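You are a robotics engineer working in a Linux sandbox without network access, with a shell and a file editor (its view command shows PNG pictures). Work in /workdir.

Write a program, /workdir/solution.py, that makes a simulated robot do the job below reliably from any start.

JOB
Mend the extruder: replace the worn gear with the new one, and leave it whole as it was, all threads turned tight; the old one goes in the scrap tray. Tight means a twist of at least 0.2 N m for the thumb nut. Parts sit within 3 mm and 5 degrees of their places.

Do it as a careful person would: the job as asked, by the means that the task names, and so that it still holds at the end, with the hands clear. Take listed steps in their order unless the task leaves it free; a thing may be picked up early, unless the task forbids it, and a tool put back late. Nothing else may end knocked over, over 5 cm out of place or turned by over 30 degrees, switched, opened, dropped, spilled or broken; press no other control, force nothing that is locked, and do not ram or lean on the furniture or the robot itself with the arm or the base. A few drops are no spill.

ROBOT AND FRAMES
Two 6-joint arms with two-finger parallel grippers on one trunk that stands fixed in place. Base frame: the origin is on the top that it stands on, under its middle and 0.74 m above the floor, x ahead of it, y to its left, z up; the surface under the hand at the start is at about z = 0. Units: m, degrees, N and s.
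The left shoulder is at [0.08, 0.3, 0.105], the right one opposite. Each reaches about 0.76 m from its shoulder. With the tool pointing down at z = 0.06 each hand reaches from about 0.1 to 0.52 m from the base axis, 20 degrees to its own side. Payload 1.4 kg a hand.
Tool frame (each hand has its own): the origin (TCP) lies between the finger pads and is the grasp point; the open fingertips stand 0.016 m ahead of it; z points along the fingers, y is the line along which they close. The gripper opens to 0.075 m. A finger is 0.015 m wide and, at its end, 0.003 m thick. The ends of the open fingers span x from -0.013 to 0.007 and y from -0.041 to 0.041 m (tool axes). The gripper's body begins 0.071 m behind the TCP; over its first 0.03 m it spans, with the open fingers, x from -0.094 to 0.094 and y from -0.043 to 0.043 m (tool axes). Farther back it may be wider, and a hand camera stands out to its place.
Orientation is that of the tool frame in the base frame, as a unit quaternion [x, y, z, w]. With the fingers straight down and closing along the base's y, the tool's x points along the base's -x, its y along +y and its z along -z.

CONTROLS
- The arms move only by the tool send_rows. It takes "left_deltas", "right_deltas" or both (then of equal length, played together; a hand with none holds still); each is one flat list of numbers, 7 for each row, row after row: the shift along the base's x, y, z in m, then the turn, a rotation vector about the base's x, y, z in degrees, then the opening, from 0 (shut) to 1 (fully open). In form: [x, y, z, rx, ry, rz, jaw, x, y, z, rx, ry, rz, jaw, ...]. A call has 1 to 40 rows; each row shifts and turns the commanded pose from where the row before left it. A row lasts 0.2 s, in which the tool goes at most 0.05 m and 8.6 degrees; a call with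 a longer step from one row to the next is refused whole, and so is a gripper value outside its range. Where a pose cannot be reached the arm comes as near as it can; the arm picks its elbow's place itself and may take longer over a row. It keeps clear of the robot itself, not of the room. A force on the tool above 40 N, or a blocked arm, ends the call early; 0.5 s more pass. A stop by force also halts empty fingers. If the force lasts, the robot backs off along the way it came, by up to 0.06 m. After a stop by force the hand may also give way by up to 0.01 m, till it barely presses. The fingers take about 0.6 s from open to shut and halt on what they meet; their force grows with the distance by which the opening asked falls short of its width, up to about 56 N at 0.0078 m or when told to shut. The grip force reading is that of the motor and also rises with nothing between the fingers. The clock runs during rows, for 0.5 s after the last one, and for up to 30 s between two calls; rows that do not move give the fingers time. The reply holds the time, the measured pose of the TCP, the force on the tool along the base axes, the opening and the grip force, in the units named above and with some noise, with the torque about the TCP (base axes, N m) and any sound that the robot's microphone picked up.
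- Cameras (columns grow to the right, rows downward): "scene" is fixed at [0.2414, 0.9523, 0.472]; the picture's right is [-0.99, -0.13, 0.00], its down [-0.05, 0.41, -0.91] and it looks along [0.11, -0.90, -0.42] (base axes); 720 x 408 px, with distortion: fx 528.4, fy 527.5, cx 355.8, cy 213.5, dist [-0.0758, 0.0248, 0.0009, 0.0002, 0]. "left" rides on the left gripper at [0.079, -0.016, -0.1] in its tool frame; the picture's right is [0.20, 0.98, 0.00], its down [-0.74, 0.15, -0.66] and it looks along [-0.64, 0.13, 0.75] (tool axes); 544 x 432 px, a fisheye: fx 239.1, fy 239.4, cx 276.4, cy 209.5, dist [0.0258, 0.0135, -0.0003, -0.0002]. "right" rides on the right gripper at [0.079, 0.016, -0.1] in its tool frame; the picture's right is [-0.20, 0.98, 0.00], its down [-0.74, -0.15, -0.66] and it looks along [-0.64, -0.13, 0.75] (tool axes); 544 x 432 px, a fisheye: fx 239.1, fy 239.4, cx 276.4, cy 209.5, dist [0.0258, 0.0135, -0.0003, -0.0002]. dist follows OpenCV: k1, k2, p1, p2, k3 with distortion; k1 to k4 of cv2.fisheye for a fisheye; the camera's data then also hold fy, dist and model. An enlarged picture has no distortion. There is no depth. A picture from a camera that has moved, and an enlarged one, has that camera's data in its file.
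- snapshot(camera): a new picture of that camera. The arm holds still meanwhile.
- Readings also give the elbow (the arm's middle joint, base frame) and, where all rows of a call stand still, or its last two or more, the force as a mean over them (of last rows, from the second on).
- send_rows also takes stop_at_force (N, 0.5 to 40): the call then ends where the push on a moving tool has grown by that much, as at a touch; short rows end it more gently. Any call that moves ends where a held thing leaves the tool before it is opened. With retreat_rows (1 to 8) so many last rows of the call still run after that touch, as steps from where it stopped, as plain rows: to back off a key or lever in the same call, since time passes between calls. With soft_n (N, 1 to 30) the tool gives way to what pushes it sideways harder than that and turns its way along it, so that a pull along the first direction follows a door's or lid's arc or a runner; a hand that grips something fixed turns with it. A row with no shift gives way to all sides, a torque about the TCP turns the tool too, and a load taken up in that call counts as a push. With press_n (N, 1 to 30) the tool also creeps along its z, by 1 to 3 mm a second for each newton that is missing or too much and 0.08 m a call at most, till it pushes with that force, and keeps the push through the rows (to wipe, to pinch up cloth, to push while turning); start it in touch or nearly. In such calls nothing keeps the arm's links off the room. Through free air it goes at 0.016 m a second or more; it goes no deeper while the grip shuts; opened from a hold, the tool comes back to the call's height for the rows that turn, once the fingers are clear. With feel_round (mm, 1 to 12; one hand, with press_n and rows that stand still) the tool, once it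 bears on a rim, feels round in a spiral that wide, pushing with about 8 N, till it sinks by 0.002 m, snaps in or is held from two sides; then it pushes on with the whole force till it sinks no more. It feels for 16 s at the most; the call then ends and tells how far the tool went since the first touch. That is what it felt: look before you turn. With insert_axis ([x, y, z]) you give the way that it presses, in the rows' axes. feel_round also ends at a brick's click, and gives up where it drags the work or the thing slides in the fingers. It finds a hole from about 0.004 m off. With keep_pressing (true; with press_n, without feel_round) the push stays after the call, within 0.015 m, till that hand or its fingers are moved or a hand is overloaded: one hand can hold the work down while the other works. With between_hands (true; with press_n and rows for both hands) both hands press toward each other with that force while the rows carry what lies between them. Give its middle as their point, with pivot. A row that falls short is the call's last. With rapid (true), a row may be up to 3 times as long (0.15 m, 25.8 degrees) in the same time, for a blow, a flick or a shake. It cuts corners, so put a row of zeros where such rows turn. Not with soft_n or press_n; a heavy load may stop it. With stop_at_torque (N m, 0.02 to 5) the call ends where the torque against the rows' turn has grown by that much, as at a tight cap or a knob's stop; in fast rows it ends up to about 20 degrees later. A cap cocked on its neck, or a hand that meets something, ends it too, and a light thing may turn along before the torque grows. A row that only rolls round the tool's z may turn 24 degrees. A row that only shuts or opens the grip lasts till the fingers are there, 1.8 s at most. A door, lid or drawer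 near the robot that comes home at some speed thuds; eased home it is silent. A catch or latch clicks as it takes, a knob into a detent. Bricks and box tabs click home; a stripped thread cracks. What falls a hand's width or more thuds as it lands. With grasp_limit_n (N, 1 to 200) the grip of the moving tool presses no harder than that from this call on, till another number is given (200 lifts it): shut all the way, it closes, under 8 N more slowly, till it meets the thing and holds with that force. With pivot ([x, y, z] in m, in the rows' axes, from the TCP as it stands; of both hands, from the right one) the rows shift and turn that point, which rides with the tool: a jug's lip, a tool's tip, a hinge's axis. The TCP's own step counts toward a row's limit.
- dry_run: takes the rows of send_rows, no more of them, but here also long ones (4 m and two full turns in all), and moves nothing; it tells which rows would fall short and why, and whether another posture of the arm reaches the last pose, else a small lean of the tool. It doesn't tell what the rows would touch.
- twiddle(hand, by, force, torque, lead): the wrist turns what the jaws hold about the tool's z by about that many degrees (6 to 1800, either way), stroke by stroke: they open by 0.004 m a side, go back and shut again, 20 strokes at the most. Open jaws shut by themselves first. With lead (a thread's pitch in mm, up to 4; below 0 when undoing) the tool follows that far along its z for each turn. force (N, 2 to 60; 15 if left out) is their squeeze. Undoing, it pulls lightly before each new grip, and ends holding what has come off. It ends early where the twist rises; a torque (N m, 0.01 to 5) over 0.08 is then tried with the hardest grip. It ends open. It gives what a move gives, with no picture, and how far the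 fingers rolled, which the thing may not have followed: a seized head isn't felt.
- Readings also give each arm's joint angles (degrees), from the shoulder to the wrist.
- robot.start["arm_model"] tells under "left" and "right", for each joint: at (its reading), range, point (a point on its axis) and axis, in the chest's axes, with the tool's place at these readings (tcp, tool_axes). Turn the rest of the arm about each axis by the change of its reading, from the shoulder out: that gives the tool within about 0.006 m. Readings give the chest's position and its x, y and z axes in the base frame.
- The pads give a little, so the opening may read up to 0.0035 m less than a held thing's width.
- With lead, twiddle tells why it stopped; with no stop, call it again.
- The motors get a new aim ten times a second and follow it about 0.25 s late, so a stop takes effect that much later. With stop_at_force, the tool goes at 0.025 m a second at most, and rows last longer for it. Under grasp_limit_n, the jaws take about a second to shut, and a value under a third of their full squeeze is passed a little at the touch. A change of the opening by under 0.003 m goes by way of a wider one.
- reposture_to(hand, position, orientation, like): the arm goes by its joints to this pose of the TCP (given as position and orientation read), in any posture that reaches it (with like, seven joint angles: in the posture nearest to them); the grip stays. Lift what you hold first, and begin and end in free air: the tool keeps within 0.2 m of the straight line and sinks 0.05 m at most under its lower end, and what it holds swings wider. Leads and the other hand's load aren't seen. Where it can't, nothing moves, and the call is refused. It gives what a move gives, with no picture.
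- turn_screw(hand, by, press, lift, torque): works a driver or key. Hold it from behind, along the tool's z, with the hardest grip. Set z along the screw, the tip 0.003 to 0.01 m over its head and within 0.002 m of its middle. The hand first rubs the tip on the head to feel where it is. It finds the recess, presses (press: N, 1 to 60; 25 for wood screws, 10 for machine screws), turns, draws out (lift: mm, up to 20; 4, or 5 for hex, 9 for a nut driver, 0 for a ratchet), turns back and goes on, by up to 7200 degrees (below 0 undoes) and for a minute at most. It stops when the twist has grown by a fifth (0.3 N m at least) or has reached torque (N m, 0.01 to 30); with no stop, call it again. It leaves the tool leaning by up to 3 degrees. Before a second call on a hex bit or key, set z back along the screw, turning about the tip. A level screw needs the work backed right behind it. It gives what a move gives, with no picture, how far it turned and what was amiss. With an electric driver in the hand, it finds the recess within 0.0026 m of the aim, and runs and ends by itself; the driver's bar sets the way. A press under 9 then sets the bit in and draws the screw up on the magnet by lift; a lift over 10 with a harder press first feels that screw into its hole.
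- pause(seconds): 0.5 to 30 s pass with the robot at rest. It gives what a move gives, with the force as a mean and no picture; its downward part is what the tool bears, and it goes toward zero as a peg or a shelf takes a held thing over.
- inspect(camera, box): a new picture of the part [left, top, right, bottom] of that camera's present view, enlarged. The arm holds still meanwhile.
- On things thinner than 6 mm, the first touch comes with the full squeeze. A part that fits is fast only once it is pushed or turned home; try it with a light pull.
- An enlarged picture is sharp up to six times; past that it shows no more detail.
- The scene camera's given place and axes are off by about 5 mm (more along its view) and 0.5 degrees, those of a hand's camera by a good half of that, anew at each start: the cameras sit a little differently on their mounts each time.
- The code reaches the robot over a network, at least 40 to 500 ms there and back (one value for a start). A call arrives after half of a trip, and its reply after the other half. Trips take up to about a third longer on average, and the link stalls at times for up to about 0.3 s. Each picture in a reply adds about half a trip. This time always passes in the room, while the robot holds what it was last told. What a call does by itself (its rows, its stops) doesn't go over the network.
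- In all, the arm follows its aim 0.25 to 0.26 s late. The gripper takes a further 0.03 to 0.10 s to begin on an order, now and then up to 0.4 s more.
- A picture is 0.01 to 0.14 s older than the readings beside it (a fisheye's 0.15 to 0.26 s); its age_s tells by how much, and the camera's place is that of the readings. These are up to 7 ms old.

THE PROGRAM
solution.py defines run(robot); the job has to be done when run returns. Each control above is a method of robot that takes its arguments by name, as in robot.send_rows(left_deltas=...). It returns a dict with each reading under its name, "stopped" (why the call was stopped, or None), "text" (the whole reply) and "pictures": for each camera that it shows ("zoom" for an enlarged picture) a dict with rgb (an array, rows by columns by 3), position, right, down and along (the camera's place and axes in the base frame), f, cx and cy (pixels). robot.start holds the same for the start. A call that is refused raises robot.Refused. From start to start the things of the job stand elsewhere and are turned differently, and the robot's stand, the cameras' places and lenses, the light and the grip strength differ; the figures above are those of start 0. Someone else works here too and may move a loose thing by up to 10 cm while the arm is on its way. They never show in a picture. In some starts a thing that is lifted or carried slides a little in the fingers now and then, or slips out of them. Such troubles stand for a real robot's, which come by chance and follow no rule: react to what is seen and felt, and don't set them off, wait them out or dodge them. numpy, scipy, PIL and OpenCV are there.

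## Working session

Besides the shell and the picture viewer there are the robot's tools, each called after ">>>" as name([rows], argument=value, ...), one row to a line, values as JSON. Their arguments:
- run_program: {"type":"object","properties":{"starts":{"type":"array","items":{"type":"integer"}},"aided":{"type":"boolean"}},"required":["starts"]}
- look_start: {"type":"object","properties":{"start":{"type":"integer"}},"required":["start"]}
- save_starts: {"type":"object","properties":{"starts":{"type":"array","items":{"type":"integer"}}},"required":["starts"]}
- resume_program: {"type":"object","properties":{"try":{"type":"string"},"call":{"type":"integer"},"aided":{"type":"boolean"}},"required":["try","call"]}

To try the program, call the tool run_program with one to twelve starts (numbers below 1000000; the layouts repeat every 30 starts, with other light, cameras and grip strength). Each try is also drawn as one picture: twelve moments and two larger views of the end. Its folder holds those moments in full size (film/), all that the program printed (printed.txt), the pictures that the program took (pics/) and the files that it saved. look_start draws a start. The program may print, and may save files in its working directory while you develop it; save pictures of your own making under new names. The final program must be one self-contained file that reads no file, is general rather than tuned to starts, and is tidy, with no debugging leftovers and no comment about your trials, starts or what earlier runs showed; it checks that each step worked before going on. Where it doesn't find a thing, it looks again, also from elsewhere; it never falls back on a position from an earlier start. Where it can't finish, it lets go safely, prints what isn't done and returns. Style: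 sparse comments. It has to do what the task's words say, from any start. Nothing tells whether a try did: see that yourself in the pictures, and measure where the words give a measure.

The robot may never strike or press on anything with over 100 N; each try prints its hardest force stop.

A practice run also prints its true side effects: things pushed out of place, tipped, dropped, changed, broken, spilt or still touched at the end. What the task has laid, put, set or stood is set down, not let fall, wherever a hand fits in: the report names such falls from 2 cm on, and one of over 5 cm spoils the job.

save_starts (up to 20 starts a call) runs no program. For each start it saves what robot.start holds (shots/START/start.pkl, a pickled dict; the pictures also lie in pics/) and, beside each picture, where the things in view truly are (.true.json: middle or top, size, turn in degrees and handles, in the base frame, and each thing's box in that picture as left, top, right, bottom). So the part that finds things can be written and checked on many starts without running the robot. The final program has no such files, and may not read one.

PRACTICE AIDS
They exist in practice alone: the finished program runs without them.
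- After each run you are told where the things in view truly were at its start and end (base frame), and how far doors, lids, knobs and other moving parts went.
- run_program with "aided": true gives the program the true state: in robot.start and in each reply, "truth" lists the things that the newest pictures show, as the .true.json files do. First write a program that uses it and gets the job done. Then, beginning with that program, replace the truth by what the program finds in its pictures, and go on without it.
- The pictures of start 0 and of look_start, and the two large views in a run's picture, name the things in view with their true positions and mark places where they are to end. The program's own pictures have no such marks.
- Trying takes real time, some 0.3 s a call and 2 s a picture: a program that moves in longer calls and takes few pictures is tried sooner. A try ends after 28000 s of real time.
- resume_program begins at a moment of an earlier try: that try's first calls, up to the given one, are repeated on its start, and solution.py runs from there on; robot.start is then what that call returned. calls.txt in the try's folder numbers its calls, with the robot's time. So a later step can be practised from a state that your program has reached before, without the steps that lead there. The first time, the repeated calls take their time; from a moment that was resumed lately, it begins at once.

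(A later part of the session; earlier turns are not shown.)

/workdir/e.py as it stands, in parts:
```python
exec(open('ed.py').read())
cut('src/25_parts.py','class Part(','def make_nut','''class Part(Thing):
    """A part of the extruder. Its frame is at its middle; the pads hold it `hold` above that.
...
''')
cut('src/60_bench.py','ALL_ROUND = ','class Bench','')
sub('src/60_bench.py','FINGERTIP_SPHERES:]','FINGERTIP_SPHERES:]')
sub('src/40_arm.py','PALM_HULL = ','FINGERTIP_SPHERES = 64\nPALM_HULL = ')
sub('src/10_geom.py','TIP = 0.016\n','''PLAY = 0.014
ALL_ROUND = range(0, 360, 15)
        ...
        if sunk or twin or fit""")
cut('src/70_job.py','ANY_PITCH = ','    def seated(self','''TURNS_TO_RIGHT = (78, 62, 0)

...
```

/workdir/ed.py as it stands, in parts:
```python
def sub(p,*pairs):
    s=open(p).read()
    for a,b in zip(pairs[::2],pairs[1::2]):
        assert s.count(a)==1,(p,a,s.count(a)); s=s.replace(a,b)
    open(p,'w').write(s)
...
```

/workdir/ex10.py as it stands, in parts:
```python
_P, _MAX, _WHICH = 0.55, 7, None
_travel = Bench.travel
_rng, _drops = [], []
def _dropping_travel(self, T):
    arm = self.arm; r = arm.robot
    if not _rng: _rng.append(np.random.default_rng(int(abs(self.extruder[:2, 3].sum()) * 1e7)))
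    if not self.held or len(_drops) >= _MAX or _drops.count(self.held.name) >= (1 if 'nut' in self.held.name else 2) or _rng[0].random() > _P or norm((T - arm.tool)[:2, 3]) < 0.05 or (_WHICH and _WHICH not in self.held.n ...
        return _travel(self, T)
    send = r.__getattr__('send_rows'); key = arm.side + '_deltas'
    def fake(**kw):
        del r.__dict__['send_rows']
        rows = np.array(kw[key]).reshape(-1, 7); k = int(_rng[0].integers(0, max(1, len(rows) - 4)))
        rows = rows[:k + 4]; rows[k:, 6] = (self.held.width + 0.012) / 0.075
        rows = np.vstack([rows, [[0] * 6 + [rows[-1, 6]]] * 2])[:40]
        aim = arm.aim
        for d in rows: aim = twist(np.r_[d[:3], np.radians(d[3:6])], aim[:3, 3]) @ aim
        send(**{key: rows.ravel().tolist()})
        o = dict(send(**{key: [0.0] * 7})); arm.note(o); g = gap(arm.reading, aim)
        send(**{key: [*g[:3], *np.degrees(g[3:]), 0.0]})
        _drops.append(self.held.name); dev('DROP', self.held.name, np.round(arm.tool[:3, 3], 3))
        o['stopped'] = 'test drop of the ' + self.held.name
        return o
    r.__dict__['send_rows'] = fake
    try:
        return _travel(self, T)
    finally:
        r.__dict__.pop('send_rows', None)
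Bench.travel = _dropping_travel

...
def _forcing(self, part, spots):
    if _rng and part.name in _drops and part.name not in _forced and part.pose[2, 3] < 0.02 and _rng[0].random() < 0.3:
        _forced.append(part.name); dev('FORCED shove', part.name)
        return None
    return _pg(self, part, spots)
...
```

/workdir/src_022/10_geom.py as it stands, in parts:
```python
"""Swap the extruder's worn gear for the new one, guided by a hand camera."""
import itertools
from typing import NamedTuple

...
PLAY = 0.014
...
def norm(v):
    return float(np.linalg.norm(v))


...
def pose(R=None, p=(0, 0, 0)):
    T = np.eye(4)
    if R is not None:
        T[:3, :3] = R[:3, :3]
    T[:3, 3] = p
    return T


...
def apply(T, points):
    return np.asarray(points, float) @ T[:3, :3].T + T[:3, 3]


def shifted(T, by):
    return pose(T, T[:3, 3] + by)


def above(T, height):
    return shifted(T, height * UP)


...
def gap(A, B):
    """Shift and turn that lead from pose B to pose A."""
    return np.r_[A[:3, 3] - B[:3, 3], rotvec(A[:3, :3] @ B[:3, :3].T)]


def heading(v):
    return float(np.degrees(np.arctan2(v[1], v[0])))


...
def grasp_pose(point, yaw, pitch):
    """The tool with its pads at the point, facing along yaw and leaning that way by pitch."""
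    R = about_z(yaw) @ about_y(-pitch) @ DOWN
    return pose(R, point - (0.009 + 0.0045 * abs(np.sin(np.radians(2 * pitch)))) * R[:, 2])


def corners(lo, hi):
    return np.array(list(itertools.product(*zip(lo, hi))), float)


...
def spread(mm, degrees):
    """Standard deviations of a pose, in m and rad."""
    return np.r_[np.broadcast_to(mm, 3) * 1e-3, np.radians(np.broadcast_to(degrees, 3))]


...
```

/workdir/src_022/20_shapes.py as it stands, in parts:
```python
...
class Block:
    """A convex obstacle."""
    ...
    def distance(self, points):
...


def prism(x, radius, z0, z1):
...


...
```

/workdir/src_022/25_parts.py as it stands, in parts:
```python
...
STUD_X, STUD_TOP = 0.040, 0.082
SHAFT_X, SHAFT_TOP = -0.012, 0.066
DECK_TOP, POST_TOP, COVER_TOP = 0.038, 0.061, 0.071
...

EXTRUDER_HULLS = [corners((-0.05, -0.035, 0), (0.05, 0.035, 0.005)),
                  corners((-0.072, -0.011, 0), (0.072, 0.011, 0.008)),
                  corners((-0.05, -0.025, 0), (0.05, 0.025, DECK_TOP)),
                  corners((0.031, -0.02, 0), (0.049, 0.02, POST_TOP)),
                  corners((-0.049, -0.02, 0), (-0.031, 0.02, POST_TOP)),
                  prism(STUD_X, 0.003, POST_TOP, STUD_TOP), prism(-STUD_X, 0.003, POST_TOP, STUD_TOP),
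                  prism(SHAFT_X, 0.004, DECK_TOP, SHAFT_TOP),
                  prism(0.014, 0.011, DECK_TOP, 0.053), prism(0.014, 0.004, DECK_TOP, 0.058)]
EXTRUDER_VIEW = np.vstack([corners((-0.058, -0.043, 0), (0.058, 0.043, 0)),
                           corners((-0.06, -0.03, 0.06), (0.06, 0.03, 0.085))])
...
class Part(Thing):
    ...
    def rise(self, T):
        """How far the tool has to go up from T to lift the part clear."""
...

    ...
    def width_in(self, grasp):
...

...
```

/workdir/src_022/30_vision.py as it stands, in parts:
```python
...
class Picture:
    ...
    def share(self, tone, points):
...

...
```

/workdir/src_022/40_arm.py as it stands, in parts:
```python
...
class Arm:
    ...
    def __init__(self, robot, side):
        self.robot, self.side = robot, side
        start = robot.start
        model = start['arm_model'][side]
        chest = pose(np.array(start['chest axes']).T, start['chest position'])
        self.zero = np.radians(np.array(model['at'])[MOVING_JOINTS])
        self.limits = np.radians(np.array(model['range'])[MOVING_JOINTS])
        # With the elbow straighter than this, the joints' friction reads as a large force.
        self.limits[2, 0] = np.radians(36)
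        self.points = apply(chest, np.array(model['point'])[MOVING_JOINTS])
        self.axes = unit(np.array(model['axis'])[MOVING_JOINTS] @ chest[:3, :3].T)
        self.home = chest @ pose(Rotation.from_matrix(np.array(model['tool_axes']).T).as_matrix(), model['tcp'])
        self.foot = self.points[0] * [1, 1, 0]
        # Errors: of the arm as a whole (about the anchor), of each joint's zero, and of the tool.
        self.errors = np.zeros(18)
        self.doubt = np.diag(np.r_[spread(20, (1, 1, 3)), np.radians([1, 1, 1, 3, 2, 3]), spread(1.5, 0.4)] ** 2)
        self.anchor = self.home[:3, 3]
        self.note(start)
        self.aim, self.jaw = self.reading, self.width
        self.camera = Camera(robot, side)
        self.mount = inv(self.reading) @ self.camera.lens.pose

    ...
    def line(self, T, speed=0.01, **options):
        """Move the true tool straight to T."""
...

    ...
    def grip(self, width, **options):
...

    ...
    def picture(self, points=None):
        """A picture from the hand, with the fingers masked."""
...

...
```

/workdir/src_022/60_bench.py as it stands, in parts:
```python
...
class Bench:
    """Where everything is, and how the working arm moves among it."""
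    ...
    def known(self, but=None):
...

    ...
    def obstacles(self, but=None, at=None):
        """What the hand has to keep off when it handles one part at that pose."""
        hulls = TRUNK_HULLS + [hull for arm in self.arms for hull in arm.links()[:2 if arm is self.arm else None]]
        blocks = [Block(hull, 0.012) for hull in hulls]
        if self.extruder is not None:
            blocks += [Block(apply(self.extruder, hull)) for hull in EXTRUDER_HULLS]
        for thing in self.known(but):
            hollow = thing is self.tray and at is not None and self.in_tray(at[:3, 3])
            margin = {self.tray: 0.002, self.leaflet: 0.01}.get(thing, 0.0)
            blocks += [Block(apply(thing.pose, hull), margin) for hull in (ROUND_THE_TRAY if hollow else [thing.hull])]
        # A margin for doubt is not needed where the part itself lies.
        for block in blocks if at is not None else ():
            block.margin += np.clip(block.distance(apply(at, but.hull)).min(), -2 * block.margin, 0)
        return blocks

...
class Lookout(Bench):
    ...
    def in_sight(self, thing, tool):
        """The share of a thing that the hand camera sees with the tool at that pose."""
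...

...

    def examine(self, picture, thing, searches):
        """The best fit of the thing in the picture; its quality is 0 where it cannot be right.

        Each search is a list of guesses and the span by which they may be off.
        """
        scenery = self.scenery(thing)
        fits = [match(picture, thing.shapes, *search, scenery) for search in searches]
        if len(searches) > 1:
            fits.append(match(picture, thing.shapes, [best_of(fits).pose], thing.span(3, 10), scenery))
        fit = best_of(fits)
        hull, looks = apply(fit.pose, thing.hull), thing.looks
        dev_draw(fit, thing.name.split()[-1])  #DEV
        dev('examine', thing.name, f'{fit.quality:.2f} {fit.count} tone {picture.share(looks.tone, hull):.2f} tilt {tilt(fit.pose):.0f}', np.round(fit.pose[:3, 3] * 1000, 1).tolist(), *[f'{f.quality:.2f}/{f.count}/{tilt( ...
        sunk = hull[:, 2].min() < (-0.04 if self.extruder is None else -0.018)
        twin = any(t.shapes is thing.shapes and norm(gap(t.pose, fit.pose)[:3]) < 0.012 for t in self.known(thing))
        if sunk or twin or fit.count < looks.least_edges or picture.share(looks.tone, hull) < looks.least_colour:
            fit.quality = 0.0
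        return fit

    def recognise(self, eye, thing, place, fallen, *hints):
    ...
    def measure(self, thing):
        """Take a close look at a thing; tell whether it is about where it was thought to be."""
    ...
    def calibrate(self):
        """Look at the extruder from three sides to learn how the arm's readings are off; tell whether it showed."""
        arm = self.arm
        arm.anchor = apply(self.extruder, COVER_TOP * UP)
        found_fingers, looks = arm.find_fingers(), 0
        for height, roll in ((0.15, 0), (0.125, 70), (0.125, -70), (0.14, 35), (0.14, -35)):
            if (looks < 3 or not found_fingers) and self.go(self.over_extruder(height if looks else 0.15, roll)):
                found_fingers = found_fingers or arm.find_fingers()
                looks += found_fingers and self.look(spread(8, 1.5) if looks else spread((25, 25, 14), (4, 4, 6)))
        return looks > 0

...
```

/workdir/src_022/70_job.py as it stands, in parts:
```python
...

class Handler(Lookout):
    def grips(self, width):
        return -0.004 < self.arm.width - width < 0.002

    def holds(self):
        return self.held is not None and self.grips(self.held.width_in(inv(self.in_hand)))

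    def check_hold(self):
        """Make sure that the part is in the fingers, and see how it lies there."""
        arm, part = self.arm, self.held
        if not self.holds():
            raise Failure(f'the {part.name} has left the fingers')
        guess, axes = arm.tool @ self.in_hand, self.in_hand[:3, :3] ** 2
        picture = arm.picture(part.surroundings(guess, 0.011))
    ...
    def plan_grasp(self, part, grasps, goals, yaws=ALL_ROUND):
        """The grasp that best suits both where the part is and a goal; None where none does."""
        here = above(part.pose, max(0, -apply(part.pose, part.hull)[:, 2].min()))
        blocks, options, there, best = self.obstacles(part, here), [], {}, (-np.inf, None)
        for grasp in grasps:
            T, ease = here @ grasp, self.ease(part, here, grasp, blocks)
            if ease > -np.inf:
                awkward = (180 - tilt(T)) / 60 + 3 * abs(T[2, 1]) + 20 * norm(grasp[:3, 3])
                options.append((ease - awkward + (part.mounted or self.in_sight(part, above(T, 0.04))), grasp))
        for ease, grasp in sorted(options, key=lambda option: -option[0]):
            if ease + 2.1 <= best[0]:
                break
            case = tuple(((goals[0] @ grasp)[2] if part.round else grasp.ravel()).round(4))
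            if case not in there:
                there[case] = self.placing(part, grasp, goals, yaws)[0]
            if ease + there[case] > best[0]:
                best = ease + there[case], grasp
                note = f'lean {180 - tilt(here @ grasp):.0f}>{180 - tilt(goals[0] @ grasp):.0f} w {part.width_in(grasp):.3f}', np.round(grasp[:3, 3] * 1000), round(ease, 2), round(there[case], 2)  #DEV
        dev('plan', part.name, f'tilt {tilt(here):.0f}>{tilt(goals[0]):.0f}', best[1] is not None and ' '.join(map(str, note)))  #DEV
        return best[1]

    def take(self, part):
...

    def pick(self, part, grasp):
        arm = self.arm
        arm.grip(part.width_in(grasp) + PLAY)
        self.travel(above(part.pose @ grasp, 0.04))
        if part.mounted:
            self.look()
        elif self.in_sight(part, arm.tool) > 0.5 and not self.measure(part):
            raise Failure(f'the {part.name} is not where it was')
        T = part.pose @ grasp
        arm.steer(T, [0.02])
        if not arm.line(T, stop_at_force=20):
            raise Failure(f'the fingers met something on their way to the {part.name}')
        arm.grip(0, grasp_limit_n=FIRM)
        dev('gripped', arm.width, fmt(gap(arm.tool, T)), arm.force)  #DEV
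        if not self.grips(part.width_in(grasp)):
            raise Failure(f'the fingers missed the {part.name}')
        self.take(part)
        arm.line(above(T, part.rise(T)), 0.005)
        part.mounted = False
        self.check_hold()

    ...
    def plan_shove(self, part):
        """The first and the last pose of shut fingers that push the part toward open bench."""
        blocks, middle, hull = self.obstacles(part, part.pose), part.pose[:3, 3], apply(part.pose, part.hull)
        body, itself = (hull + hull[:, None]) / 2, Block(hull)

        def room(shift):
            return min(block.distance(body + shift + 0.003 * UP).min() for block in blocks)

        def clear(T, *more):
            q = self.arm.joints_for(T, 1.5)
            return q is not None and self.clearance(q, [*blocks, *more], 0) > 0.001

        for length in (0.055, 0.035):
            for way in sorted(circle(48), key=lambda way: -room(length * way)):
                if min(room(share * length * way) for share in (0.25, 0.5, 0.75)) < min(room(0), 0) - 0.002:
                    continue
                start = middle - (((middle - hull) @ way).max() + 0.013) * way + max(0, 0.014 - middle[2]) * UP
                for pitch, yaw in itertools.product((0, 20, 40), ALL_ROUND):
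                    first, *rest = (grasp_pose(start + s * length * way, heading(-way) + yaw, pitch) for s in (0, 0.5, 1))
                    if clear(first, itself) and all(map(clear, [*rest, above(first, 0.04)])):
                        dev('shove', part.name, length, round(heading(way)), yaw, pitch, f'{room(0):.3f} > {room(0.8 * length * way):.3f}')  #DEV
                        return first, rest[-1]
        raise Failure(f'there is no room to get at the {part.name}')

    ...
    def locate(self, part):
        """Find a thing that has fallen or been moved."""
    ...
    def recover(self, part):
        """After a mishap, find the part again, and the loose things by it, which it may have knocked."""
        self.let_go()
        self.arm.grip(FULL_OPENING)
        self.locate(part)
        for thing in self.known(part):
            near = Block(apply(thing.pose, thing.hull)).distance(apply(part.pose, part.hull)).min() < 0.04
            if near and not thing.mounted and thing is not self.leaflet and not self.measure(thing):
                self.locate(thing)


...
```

View /workdir/v/a.jpg

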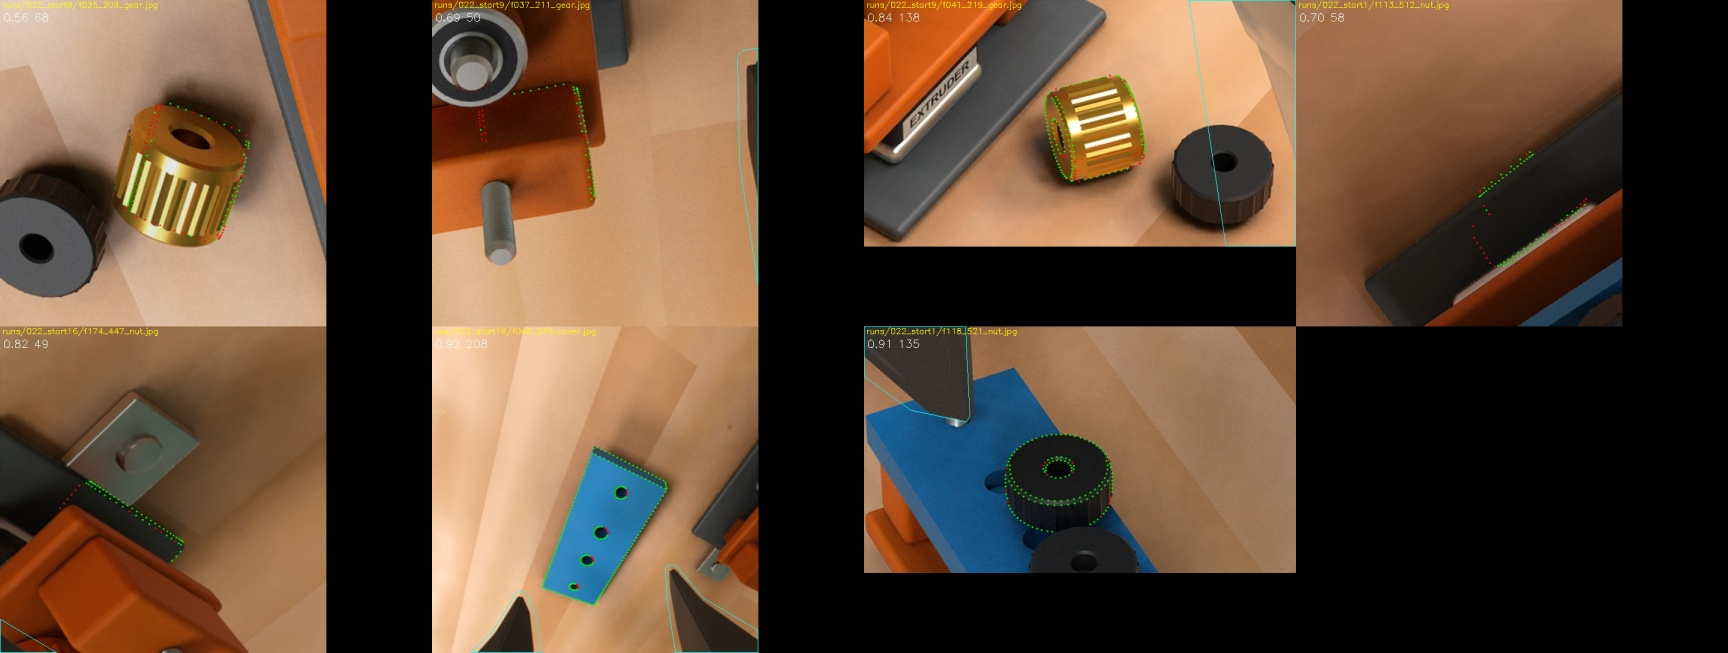

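```bash
cd /workdir && python3 - <<'P'
exec(open('ed.py').read())
sub('src/10_geom.py','import itertools\n','import contextlib\nimport itertools\n')
sub('src/40_arm.py','''        # With the elbow straighter than this, the joints' friction reads as a large force.
        self.limits[2, 0] = np.radians(36)
''','''        # With the elbow straighter, the joints' friction reads as a large force; more bent, the hand meets the arm.
        self.limits[2] = np.radians([36, 155])
''')
sub('src/60_bench.py','''        sunk = hull[:, 2].min() < (-0.04 if self.extruder is None else -0.018)
        twin = any(t.shapes is thing.shapes and norm(gap(t.pose, fit.pose)[:3]) < 0.012 for t in self.known(thing))
        if sunk or twin or fit.count < looks.least_edges or picture.share(looks.tone, hull) < looks.least_colour:
            fit.quality = 0.0
        return fit
''','''        faint = fit.count < looks.least_edges or picture.share(looks.tone, hull) < looks.least_colour
        if faint or not self.can_lie(thing, fit.pose):
            fit.quality = 0.0
        return fit
''','''    def examine(self, picture, thing, searches):
''','''    def can_lie(self, thing, T):
        """A thing cannot lie sunk in the bench, inside the extruder or where its twin is."""
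        lowest, middle = apply(T, thing.hull)[:, 2].min(), T[:3, 3]
        if self.extruder is None:
            return lowest > -0.04
        inside = any(Block(apply(self.extruder, hull)).distance(middle) < 0.001 for hull in HOUSING_HULLS)
        twin = any(t.shapes is thing.shapes and norm(t.pose[:3, 3] - middle) < 0.012 for t in self.known(thing))
        return lowest > -0.018 and not inside and not twin

    def examine(self, picture, thing, searches):
''','''for hull in EXTRUDER_HULLS]''','''for hull in HOUSING_HULLS + PIN_HULLS]''')
sub('src/25_parts.py','''EXTRUDER_HULLS = [corners((-0.05, -0.035, 0), (0.05, 0.035, 0.005)),
                  corners((-0.072, -0.011, 0), (0.072, 0.011, 0.008)),
                  corners((-0.05, -0.025, 0), (0.05, 0.025, DECK_TOP)),
                  corners((0.031, -0.02, 0), (0.049, 0.02, POST_TOP)),
                  corners((-0.049, -0.02, 0), (-0.031, 0.02, POST_TOP)),
                  prism(STUD_X, 0.003, POST_TOP, STUD_TOP), prism(-STUD_X, 0.003, POST_TOP, STUD_TOP),
                  prism(SHAFT_X, 0.004, DECK_TOP, SHAFT_TOP),
                  prism(0.014, 0.011, DECK_TOP, 0.053), prism(0.014, 0.004, DECK_TOP, 0.058)]
''','''HOUSING_HULLS = [corners((-0.05, -0.035, 0), (0.05, 0.035, 0.005)),
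                 corners((-0.072, -0.011, 0), (0.072, 0.011, 0.008)),
                 corners((-0.05, -0.025, 0), (0.05, 0.025, DECK_TOP)),
                 corners((0.031, -0.02, 0), (0.049, 0.02, POST_TOP)),
                 corners((-0.049, -0.02, 0), (-0.031, 0.02, POST_TOP))]
PIN_HULLS = [prism(STUD_X, 0.003, POST_TOP, STUD_TOP), prism(-STUD_X, 0.003, POST_TOP, STUD_TOP),
             prism(SHAFT_X, 0.004, DECK_TOP, SHAFT_TOP),
             prism(0.014, 0.011, DECK_TOP, 0.053), prism(0.014, 0.004, DECK_TOP, 0.058)]
''')
sub('src/70_job.py','''            if near and not thing.mounted and thing is not self.leaflet and not self.measure(thing):
                self.locate(thing)
''','''            loose = not thing.mounted and thing is not self.leaflet
            if near and loose and self.in_sight(thing, self.arm.tool) > 0.5 and not self.measure(thing):
                # It may lie hidden under the part, and is then sought when it is needed.
                with contextlib.suppress(Failure):
                    self.locate(thing)
''','''class Handler(Lookout):
''','''class Handler(Lookout):
    def __init__(self, robot):
        super().__init__(robot)
        self.vain_grasps = []

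''','''            if ease > -np.inf:
                awkward''','''            if ease > -np.inf and sum(norm(gap(T, vain) / spread(20, 25)) < 1 for vain in self.vain_grasps) < 2:
                awkward''','''        arm = self.arm
        arm.grip(part.width_in(grasp) + PLAY)
''','''        arm = self.arm
        self.vain_grasps.append(part.pose @ grasp)
        arm.grip(part.width_in(grasp) + PLAY)
''','''        self.take(part)
        arm.line(above(T, part.rise(T)), 0.005)
''','''        self.vain_grasps.clear()
        self.take(part)
        arm.line(above(T, part.rise(T)), 0.005)
''','''                    first, *rest = (grasp_pose(start + s * length * way, heading(-way) + yaw, pitch) for s in (0, 0.5, 1))
''','''                    first = grasp_pose(start, heading(-way) + yaw, pitch)
                    rest = [above(first, 0.04), shifted(first, length / 2 * way), shifted(first, length * way)]
''','''all(map(clear, [*rest, above(first, 0.04)]))''','''all(map(clear, rest))''')
s=open('ex10.py').read()
s=s.replace('_travel = Bench.travel','_travel = Bench.go').replace('Bench.travel = _dropping_travel','Bench.go = _dropping_travel')
s=s.replace("_P, _MAX, _WHICH = 0.55, 7, None","_P, _MAX, _WHICH = 0.5, 9, None").replace("(1 if 'nut' in self.held.name else 2)","2").replace("random() < 0.3","random() < 0.1")
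open('ex10.py','w').write(s)
P
grep -n EXTRUDER_HULLS src/* t2[0-7].py; ./final.sh; ./build.sh ex10.py
```

```text
unused numpy
1724 lines
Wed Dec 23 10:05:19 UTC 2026
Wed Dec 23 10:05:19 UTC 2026
```

>>> run_program(starts=[0,2,4,7,8,11,13,14,18,22,25,28], aided=true)

```text
start 0: the program ran to its end; ended at 1584 s after 463 calls; force stops 0; side effects: none; picture: runs/023_start0/film.png
truly, at the start (base frame, m): idler bearing middle [0.308, 0.167, 0.049], turned -135.0 degrees; new gear middle [0.356, 0.325, 0.011], turned 90.0 degrees; extruder cover middle [0.318, 0.177, 0.066], turned -135.0 degrees; thumb nut middle [0.346, 0.205, 0.079], turned -135.0 degrees; thumb nut middle [0.29, 0.148, 0.079], turned -135.0 degrees; worn gear middle [0.327, 0.185, 0.049], turned -135.0 degrees; scrap tray top [0.431, 0.176, 0.004], turned -116.0 degrees; filament reel middle [0.255, -0.396, 0.033], turned -135.0 degrees; scrap tray middle [0.431, 0.176, 0.015], turned -116.0 degrees; leaflet middle [0.578, -0.023, 0.133], turned -135.0 degrees
truly, at the end (base frame, m): idler bearing middle [0.308, 0.167, 0.049], turned -135.0 degrees; new gear middle [0.128, 0.257, 0.011], turned 54.0 degrees; extruder cover middle [0.257, 0.296, 0.005], turned -165.0 degrees; thumb nut middle [0.276, 0.441, 0.008], turned 69.0 degrees; thumb nut middle [0.222, 0.075, 0.008], turned -49.0 degrees; worn gear middle [0.431, 0.176, 0.015], turned 60.0 degrees; scrap tray top [0.431, 0.176, 0.004], turned -116.0 degrees; filament reel middle [0.255, -0.396, 0.033], turned -135.0 degrees; scrap tray middle [0.431, 0.176, 0.015], turned -116.0 degrees; leaflet middle [0.578, -0.023, 0.133], turned -135.0 degrees
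Trying again: the arm was stopped (test drop of the second thumb nut).
Trying again: the arm was stopped (test drop of the second thumb nut).
Trying again: the arm was stopped (test drop of the new gear).
Trying again: the arm was stopped (test drop of the new gear).
Trying again: there is no room to get at the new gear.
Trying again: the fingers missed the new gear.
Trying again: there is no room to get at the new gear.
Trying again: there is no room to get at the new gear.
Trying again: there is no room to get at the new gear.
Giving up: there is no room to get at the new gear. Not done: fit the new gear; fit the cover; screw the first thumb nut on tight; screw the second thumb nut on tight.

start 2: the program ran to its end; ended at 1076 s after 417 calls; force stops 0; side effects: none; picture: runs/023_start2/film.png
truly, at the start (base frame, m): new gear middle [0.177, 0.179, 0.011], turned -135.0 degrees; extruder cover middle [0.283, 0.071, 0.066], turned -135.0 degrees; thumb nut middle [0.311, 0.099, 0.079], turned -135.0 degrees; thumb nut middle [0.255, 0.042, 0.079], turned -135.0 degrees; worn gear middle [0.291, 0.079, 0.049], turned -135.0 degrees; scrap tray top [0.375, 0.033, 0.004], turned -118.0 degrees; filament reel middle [0.219, -0.502, 0.033], turned -135.0 degrees; leaflet middle [0.546, -0.058, 0.133], turned -136.0 degrees; scrap tray middle [0.375, 0.033, 0.015], turned -118.0 degrees
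truly, at the end (base frame, m): new gear middle [0.291, 0.079, 0.049], turned 119.0 degrees; extruder cover middle [0.282, 0.071, 0.066], turned -135.0 degrees; thumb nut middle [0.311, 0.099, 0.079], turned -96.0 degrees; thumb nut middle [0.255, 0.042, 0.079], turned -54.0 degrees; worn gear middle [0.377, 0.031, 0.015], turned -120.0 degrees; scrap tray top [0.377, 0.032, 0.004], turned -119.0 degrees; leaflet middle [0.546, -0.058, 0.133], turned -136.0 degrees; filament reel middle [0.219, -0.502, 0.033], turned -135.0 degrees; scrap tray middle [0.377, 0.032, 0.015], turned -119.0 degrees
Trying again: the arm was stopped (test drop of the cover).
Trying again: the arm was stopped (test drop of the cover).
Trying again: the arm was stopped (test drop of the first thumb nut).
Trying again: the arm was stopped (test drop of the first thumb nut).
Trying again: the arm was stopped (test drop of the second thumb nut).
The extruder is mended.

start 4: the program ran to its end; ended at 1182 s after 485 calls; force stops 0; side effects: none; picture: runs/023_start4/film.png
truly, at the start (base frame, m): new gear middle [0.322, 0.038, 0.011], turned -103.0 degrees; extruder cover middle [0.389, 0.177, 0.066], turned -135.0 degrees; thumb nut middle [0.417, 0.205, 0.079], turned -135.0 degrees; thumb nut middle [0.361, 0.148, 0.079], turned -135.0 degrees; worn gear middle [0.397, 0.185, 0.049], turned -135.0 degrees; scrap tray top [0.566, 0.311, 0.004], turned -135.0 degrees; filament reel middle [0.325, -0.396, 0.033], turned -135.0 degrees; scrap tray middle [0.566, 0.311, 0.015], turned -135.0 degrees; leaflet middle [0.533, -0.032, 0.133], turned -143.0 degrees
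truly, at the end (base frame, m): 
Trying again: the arm was stopped (test drop of the first thumb nut).
Trying again: the arm was stopped (test drop of the first thumb nut).
Trying again: the arm was stopped (test drop of the second thumb nut).
Trying again: the arm was stopped (test drop of the new gear).
Trying again: the arm was stopped (test drop of the new gear).
Trying again: the arm was stopped (test drop of the cover).
Trying again: the arm was stopped (test drop of the cover).
Trying again: the arm was stopped (test drop of the second thumb nut).
The extruder is mended.

start 7: the program ran to its end; ended at 1245 s after 449 calls; force stops 0; side effects: none; picture: runs/023_start7/film.png
truly, at the start (base frame, m): new gear middle [0.293, -0.038, 0.011], turned -149.0 degrees; extruder cover middle [0.354, 0.141, 0.066], turned -135.0 degrees; thumb nut middle [0.382, 0.17, 0.079], turned -135.0 degrees; thumb nut middle [0.325, 0.113, 0.079], turned -135.0 degrees; worn gear middle [0.362, 0.15, 0.049], turned -135.0 degrees; scrap tray top [0.53, 0.276, 0.004], turned -135.0 degrees; scrap tray middle [0.53, 0.276, 0.015], turned -135.0 degrees; filament reel middle [0.29, -0.431, 0.033], turned -135.0 degrees; leaflet middle [0.573, -0.059, 0.133], turned -139.0 degrees
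truly, at the end (base frame, m): idler bearing middle [0.344, 0.132, 0.049], turned -135.0 degrees; extruder cover middle [0.354, 0.141, 0.066], turned -135.0 degrees; thumb nut middle [0.382, 0.17, 0.079], turned 124.0 degrees; thumb nut middle [0.325, 0.113, 0.079], turned 43.0 degrees; worn gear middle [0.533, 0.276, 0.015], turned 166.0 degrees; scrap tray top [0.53, 0.276, 0.004], turned -135.0 degrees; scrap tray middle [0.53, 0.276, 0.015], turned -135.0 degrees; filament reel middle [0.29, -0.431, 0.033], turned -135.0 degrees; leaflet middle [0.573, -0.059, 0.133], turned -139.0 degrees
Trying again: the arm was stopped (test drop of the new gear).
Trying again: the arm was stopped (test drop of the new gear).
Trying again: the arm was stopped (test drop of the cover).
Trying again: the arm was stopped (test drop of the second thumb nut).
The extruder is mended.

start 8: the program ran to its end; ended at 1326 s after 550 calls; force stops 0; side effects: none; picture: runs/023_start8/film.png
truly, at the start (base frame, m): idler bearing middle [0.25, 0.286, 0.049], turned -90.0 degrees; new gear middle [0.342, 0.137, 0.011], turned 104.0 degrees; extruder cover middle [0.25, 0.3, 0.066], turned -90.0 degrees; thumb nut middle [0.25, 0.34, 0.079], turned -90.0 degrees; thumb nut middle [0.25, 0.26, 0.079], turned -90.0 degrees; scrap tray top [0.211, 0.419, 0.004], turned -145.0 degrees; leaflet middle [0.585, 0.4, 0.133], turned -82.0 degrees; scrap tray middle [0.211, 0.419, 0.015], turned -145.0 degrees; filament reel middle [0.61, -0.15, 0.033], turned -90.0 degrees
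truly, at the end (base frame, m): idler bearing middle [0.25, 0.286, 0.049], turned -90.0 degrees; new gear middle [0.25, 0.312, 0.049], turned 62.0 degrees; extruder cover middle [0.25, 0.3, 0.066], turned -90.0 degrees; thumb nut middle [0.25, 0.34, 0.079], turned -44.0 degrees; thumb nut middle [0.25, 0.26, 0.079], turned 120.0 degrees; worn gear middle [0.208, 0.427, 0.015], turned -110.0 degrees; scrap tray top [0.206, 0.426, 0.004], turned -144.0 degrees; leaflet middle [0.585, 0.4, 0.133], turned -82.0 degrees; scrap tray middle [0.206, 0.426, 0.015], turned -144.0 degrees; filament reel middle [0.61, -0.15, 0.033], turned -90.0 degrees
Trying again: the arm was stopped (test drop of the second thumb nut).
Trying again: the arm was stopped (stopped in row 10 (left hand): the held thing left the tool; the commanded pose is now the measured one).
Trying again: the arm was stopped (stopped in row 10 (left hand): the held thing left the tool; the commanded pose is now the measured one).
Trying again: the arm was stopped (test drop of the second thumb nut).
Trying again: the arm was stopped (test drop of the worn gear).
Trying again: the arm was stopped (stopped in row 9 (left hand): the held thing left the tool; the commanded pose is now the measured one).
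Trying again: the arm was stopped (test drop of the worn gear).
Trying again: the new gear is not where it was.
The extruder is mended.

start 11: the program ran to its end; ended at 1056 s after 437 calls; force stops 0; side effects: none; picture: runs/023_start11/film.png
truly, at the start (base frame, m): new gear middle [0.277, 0.08, 0.011], turned 106.0 degrees; extruder cover middle [0.318, 0.177, 0.066], turned -135.0 degrees; thumb nut middle [0.346, 0.205, 0.079], turned -135.0 degrees; thumb nut middle [0.29, 0.148, 0.079], turned -135.0 degrees; scrap tray top [0.495, 0.311, 0.004], turned -135.0 degrees; filament reel middle [0.255, -0.396, 0.033], turned -135.0 degrees; scrap tray middle [0.495, 0.311, 0.015], turned -135.0 degrees; leaflet middle [0.616, 0.005, 0.133], turned -134.0 degrees
truly, at the end (base frame, m): idler bearing middle [0.308, 0.167, 0.049], turned -135.0 degrees; new gear middle [0.327, 0.185, 0.049], turned 16.0 degrees; extruder cover middle [0.318, 0.176, 0.066], turned -135.0 degrees; thumb nut middle [0.346, 0.205, 0.079], turned -67.0 degrees; thumb nut middle [0.29, 0.148, 0.079], turned 180.0 degrees; worn gear middle [0.497, 0.312, 0.015], turned -15.0 degrees; scrap tray top [0.495, 0.311, 0.004], turned -135.0 degrees; filament reel middle [0.255, -0.396, 0.033], turned -135.0 degrees; scrap tray middle [0.495, 0.311, 0.015], turned -135.0 degrees; leaflet middle [0.616, 0.005, 0.133], turned -134.0 degrees
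Trying again: the arm was stopped (test drop of the first thumb nut).
Trying again: the arm was stopped (test drop of the second thumb nut).
Trying again: the arm was stopped (test drop of the first thumb nut).
Trying again: the arm was stopped (test drop of the second thumb nut).
The extruder is mended.

start 13: the program ran to its end; ended at 1860 s after 891 calls; force stops 0; side effects: none; picture: runs/023_start13/film.png
truly, at the start (base frame, m): idler bearing middle [0.273, 0.061, 0.049], turned -135.0 degrees; new gear middle [0.274, 0.17, 0.011], turned -16.0 degrees; extruder cover middle [0.283, 0.071, 0.066], turned -135.0 degrees; thumb nut middle [0.311, 0.099, 0.079], turned -135.0 degrees; thumb nut middle [0.255, 0.042, 0.079], turned -135.0 degrees; worn gear middle [0.291, 0.079, 0.049], turned -135.0 degrees; scrap tray top [0.46, 0.205, 0.004], turned -135.0 degrees; scrap tray middle [0.46, 0.205, 0.015], turned -135.0 degrees; leaflet middle [0.491, -0.155, 0.133], turned -117.0 degrees; filament reel middle [0.219, -0.502, 0.033], turned -135.0 degrees
truly, at the end (base frame, m): idler bearing middle [0.273, 0.061, 0.049], turned -135.0 degrees; new gear middle [0.292, 0.079, 0.049], turned -39.0 degrees; extruder cover middle [0.283, 0.07, 0.066], turned -135.0 degrees; thumb nut middle [0.185, -0.029, 0.008], turned -67.0 degrees; thumb nut middle [0.184, 0.109, 0.008], turned -130.0 degrees; worn gear middle [0.46, 0.205, 0.015], turned -142.0 degrees; scrap tray top [0.46, 0.205, 0.004], turned -135.0 degrees; scrap tray middle [0.46, 0.205, 0.015], turned -135.0 degrees; leaflet middle [0.491, -0.155, 0.133], turned -117.0 degrees; filament reel middle [0.219, -0.502, 0.033], turned -135.0 degrees
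Trying again: the arm was stopped (test drop of the cover).
Trying again: the arm was stopped (test drop of the worn gear).
Trying again: the arm was stopped (test drop of the new gear).
Trying again: the arm was stopped (test drop of the new gear).
Trying again: the arm was stopped (test drop of the cover).
Trying again: the first thumb nut does not go on.
Trying again: the arm was stopped (test drop of the first thumb nut).
Trying again: the arm was stopped (test drop of the first thumb nut).
Trying again: the arm was stopped (stopped in row 3 (left hand): the held thing left the tool; the commanded pose is now the measured one).
Trying again: the first thumb nut does not come off.
Trying again: the first thumb nut does not go on.
Trying again: the first thumb nut does not go on.
Giving up: the first thumb nut does not go on. Not done: screw the first thumb nut on tight; screw the second thumb nut on tight.

start 14: the program ran to its end; ended at 1038 s after 432 calls; force stops 0; side effects: none; picture: runs/023_start14/film.png
truly, at the start (base frame, m): idler bearing middle [0.379, 0.167, 0.049], turned -135.0 degrees; new gear middle [0.24, 0.116, 0.011], turned -137.0 degrees; extruder cover middle [0.389, 0.177, 0.066], turned -135.0 degrees; thumb nut middle [0.417, 0.205, 0.079], turned -135.0 degrees; thumb nut middle [0.361, 0.148, 0.079], turned -135.0 degrees; worn gear middle [0.397, 0.185, 0.049], turned -135.0 degrees; scrap tray top [0.566, 0.311, 0.004], turned -135.0 degrees; filament reel middle [0.325, -0.396, 0.033], turned -135.0 degrees; scrap tray middle [0.566, 0.311, 0.015], turned -135.0 degrees; leaflet middle [0.576, -0.054, 0.133], turned -151.0 degrees
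truly, at the end (base frame, m): idler bearing middle [0.379, 0.167, 0.049], turned -135.0 degrees; new gear middle [0.398, 0.185, 0.049], turned 132.0 degrees; extruder cover middle [0.389, 0.176, 0.066], turned -135.0 degrees; thumb nut middle [0.417, 0.205, 0.079], turned -166.0 degrees; thumb nut middle [0.361, 0.148, 0.079], turned 94.0 degrees; worn gear middle [0.57, 0.309, 0.015], turned 166.0 degrees; scrap tray top [0.567, 0.311, 0.004], turned -135.0 degrees; filament reel middle [0.325, -0.396, 0.033], turned -135.0 degrees; scrap tray middle [0.567, 0.311, 0.015], turned -135.0 degrees; leaflet middle [0.576, -0.054, 0.133], turned -151.0 degrees
Trying again: the arm was stopped (test drop of the cover).
Trying again: the arm was stopped (test drop of the cover).
Trying again: the arm was stopped (test drop of the first thumb nut).
Trying again: the arm was stopped (test drop of the first thumb nut).
The extruder is mended.

start 18: the program ran to its end; ended at 998 s after 422 calls; force stops 0; side effects: feeder worn was dropped, not set down; picture: runs/023_start18/film.png
truly, at the start (base frame, m): new gear middle [0.323, 0.03, 0.011], turned -136.0 degrees; extruder cover middle [0.354, 0.141, 0.066], turned -135.0 degrees; thumb nut middle [0.382, 0.17, 0.079], turned -135.0 degrees; thumb nut middle [0.325, 0.113, 0.079], turned -135.0 degrees; worn gear middle [0.362, 0.15, 0.049], turned -135.0 degrees; scrap tray top [0.53, 0.276, 0.004], turned -135.0 degrees; scrap tray middle [0.53, 0.276, 0.015], turned -135.0 degrees; filament reel middle [0.29, -0.431, 0.033], turned -135.0 degrees; leaflet middle [0.57, -0.046, 0.133], turned -124.0 degrees
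truly, at the end (base frame, m): idler bearing middle [0.344, 0.132, 0.049], turned -135.0 degrees; new gear middle [0.362, 0.15, 0.049], turned 134.0 degrees; extruder cover middle [0.354, 0.141, 0.066], turned -135.0 degrees; thumb nut middle [0.382, 0.17, 0.079], turned 49.0 degrees; thumb nut middle [0.325, 0.113, 0.079], turned -179.0 degrees; worn gear middle [0.599, 0.285, 0.015], turned 121.0 degrees; scrap tray top [0.54, 0.275, 0.004], turned -136.0 degrees; scrap tray middle [0.54, 0.275, 0.015], turned -136.0 degrees; filament reel middle [0.29, -0.431, 0.033], turned -135.0 degrees; leaflet middle [0.57, -0.046, 0.133], turned -124.0 degrees
Trying again: the arm was stopped (test drop of the first thumb nut).
Trying again: the arm was stopped (test drop of the second thumb nut).
Trying again: the arm was stopped (test drop of the cover).
Trying again: the arm was stopped (test drop of the cover).
Trying again: the arm was stopped (test drop of the worn gear).
Trying again: the arm was stopped (test drop of the new gear).
The extruder is mended.

start 22: the program ran to its end; ended at 558 s after 139 calls; force stops 0; side effects: none; picture: runs/023_start22/film.png
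truly, at the start (base frame, m): new gear middle [0.351, -0.205, 0.011], turned -73.0 degrees; extruder cover middle [0.283, -0.071, 0.066], turned -45.0 degrees; thumb nut middle [0.255, -0.042, 0.079], turned -45.0 degrees; thumb nut middle [0.311, -0.099, 0.079], turned -45.0 degrees; scrap tray top [0.178, -0.001, 0.004], turned 76.0 degrees; filament reel middle [0.219, 0.502, 0.033], turned -45.0 degrees; leaflet middle [0.542, 0.111, 0.133], turned -35.0 degrees; scrap tray middle [0.178, -0.001, 0.015], turned 76.0 degrees
truly, at the end (base frame, m): new gear middle [0.351, -0.205, 0.011], turned -73.0 degrees; extruder cover middle [0.283, -0.071, 0.066], turned -45.0 degrees; thumb nut middle [0.255, -0.042, 0.079], turned -45.0 degrees; thumb nut middle [0.222, -0.078, 0.008], turned 84.0 degrees; worn gear middle [0.274, -0.062, 0.049], turned -45.0 degrees; scrap tray top [0.175, 0.0, 0.004], turned 74.0 degrees; filament reel middle [0.219, 0.502, 0.033], turned -45.0 degrees; leaflet middle [0.542, 0.111, 0.133], turned -35.0 degrees; scrap tray middle [0.175, 0.0, 0.015], turned 74.0 degrees
Trying again: the arm was stopped (test drop of the first thumb nut).
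Trying again: the fingers missed the first thumb nut.
Trying again: there is no room to get at the first thumb nut.
Trying again: there is no room to get at the first thumb nut.
Trying again: there is no room to get at the first thumb nut.
Trying again: there is no room to get at the first thumb nut.
Trying again: there is no room to get at the first thumb nut.
Giving up: there is no room to get at the first thumb nut. Not done: take the first thumb nut off; take the second thumb nut off; take the cover off; put the worn gear in the scrap tray; fit the new gear; fit the cover; screw the first thumb nut on tight; screw the second thumb nut on tight.

start 25: the program ran to its end; ended at 852 s after 355 calls; force stops 0; side effects: none; picture: runs/023_start25/film.png
truly, at the start (base frame, m): idler bearing middle [0.336, 0.05, 0.049], turned 180.0 degrees; new gear middle [0.41, 0.227, 0.011], turned 34.0 degrees; extruder cover middle [0.35, 0.05, 0.066], turned -180.0 degrees; thumb nut middle [0.39, 0.05, 0.079], turned -180.0 degrees; thumb nut middle [0.31, 0.05, 0.079], turned -180.0 degrees; worn gear middle [0.362, 0.05, 0.049], turned 180.0 degrees; scrap tray top [0.57, 0.02, 0.004], turned 180.0 degrees; leaflet middle [0.39, -0.17, 0.133], turned 179.0 degrees; scrap tray middle [0.57, 0.02, 0.015], turned 180.0 degrees; filament reel middle [0.8, -0.31, 0.033], turned 180.0 degrees
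truly, at the end (base frame, m): idler bearing middle [0.336, 0.05, 0.049], turned 180.0 degrees; extruder cover middle [0.351, 0.05, 0.066], turned -180.0 degrees; thumb nut middle [0.39, 0.05, 0.079], turned 169.0 degrees; thumb nut middle [0.31, 0.05, 0.079], turned -6.0 degrees; worn gear middle [0.543, 0.02, 0.015], turned 180.0 degrees; scrap tray top [0.57, 0.02, 0.004], turned -180.0 degrees; leaflet middle [0.39, -0.17, 0.133], turned 179.0 degrees; scrap tray middle [0.57, 0.02, 0.015], turned -180.0 degrees; filament reel middle [0.8, -0.31, 0.033], turned 180.0 degrees
Trying again: the arm was stopped (test drop of the first thumb nut).
Trying again: the arm was stopped (test drop of the second thumb nut).
Trying again: the second thumb nut is not where it was.
The extruder is mended.

start 28: the program ran to its end; ended at 1113 s after 438 calls; force stops 0; side effects: feeder worn was dropped, not set down; picture: runs/023_start28/film.png
truly, at the start (base frame, m): new gear middle [0.231, 0.043, 0.011], turned -167.0 degrees; extruder cover middle [0.354, 0.141, 0.066], turned -135.0 degrees; thumb nut middle [0.382, 0.17, 0.079], turned -135.0 degrees; thumb nut middle [0.325, 0.113, 0.079], turned -135.0 degrees; worn gear middle [0.362, 0.15, 0.049], turned -135.0 degrees; scrap tray top [0.53, 0.276, 0.004], turned -135.0 degrees; scrap tray middle [0.53, 0.276, 0.015], turned -135.0 degrees; filament reel middle [0.29, -0.431, 0.033], turned -135.0 degrees; leaflet middle [0.617, -0.027, 0.133], turned -140.0 degrees
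truly, at the end (base frame, m): new gear middle [0.362, 0.15, 0.049], turned 118.0 degrees; extruder cover middle [0.354, 0.141, 0.066], turned -135.0 degrees; thumb nut middle [0.382, 0.17, 0.079], turned 151.0 degrees; thumb nut middle [0.325, 0.113, 0.079], turned 58.0 degrees; worn gear middle [0.587, 0.291, 0.015], turned -107.0 degrees; scrap tray top [0.534, 0.277, 0.004], turned -135.0 degrees; scrap tray middle [0.534, 0.277, 0.015], turned -135.0 degrees; filament reel middle [0.29, -0.431, 0.033], turned -135.0 degrees; leaflet middle [0.617, -0.027, 0.133], turned -140.0 degrees
Trying again: the arm was stopped (test drop of the second thumb nut).
Trying again: the arm was stopped (test drop of the worn gear).
Trying again: the arm was stopped (test drop of the cover).
Trying again: the arm was stopped (test drop of the first thumb nut).
Trying again: the arm was stopped (test drop of the second thumb nut).
The extruder is mended.
```

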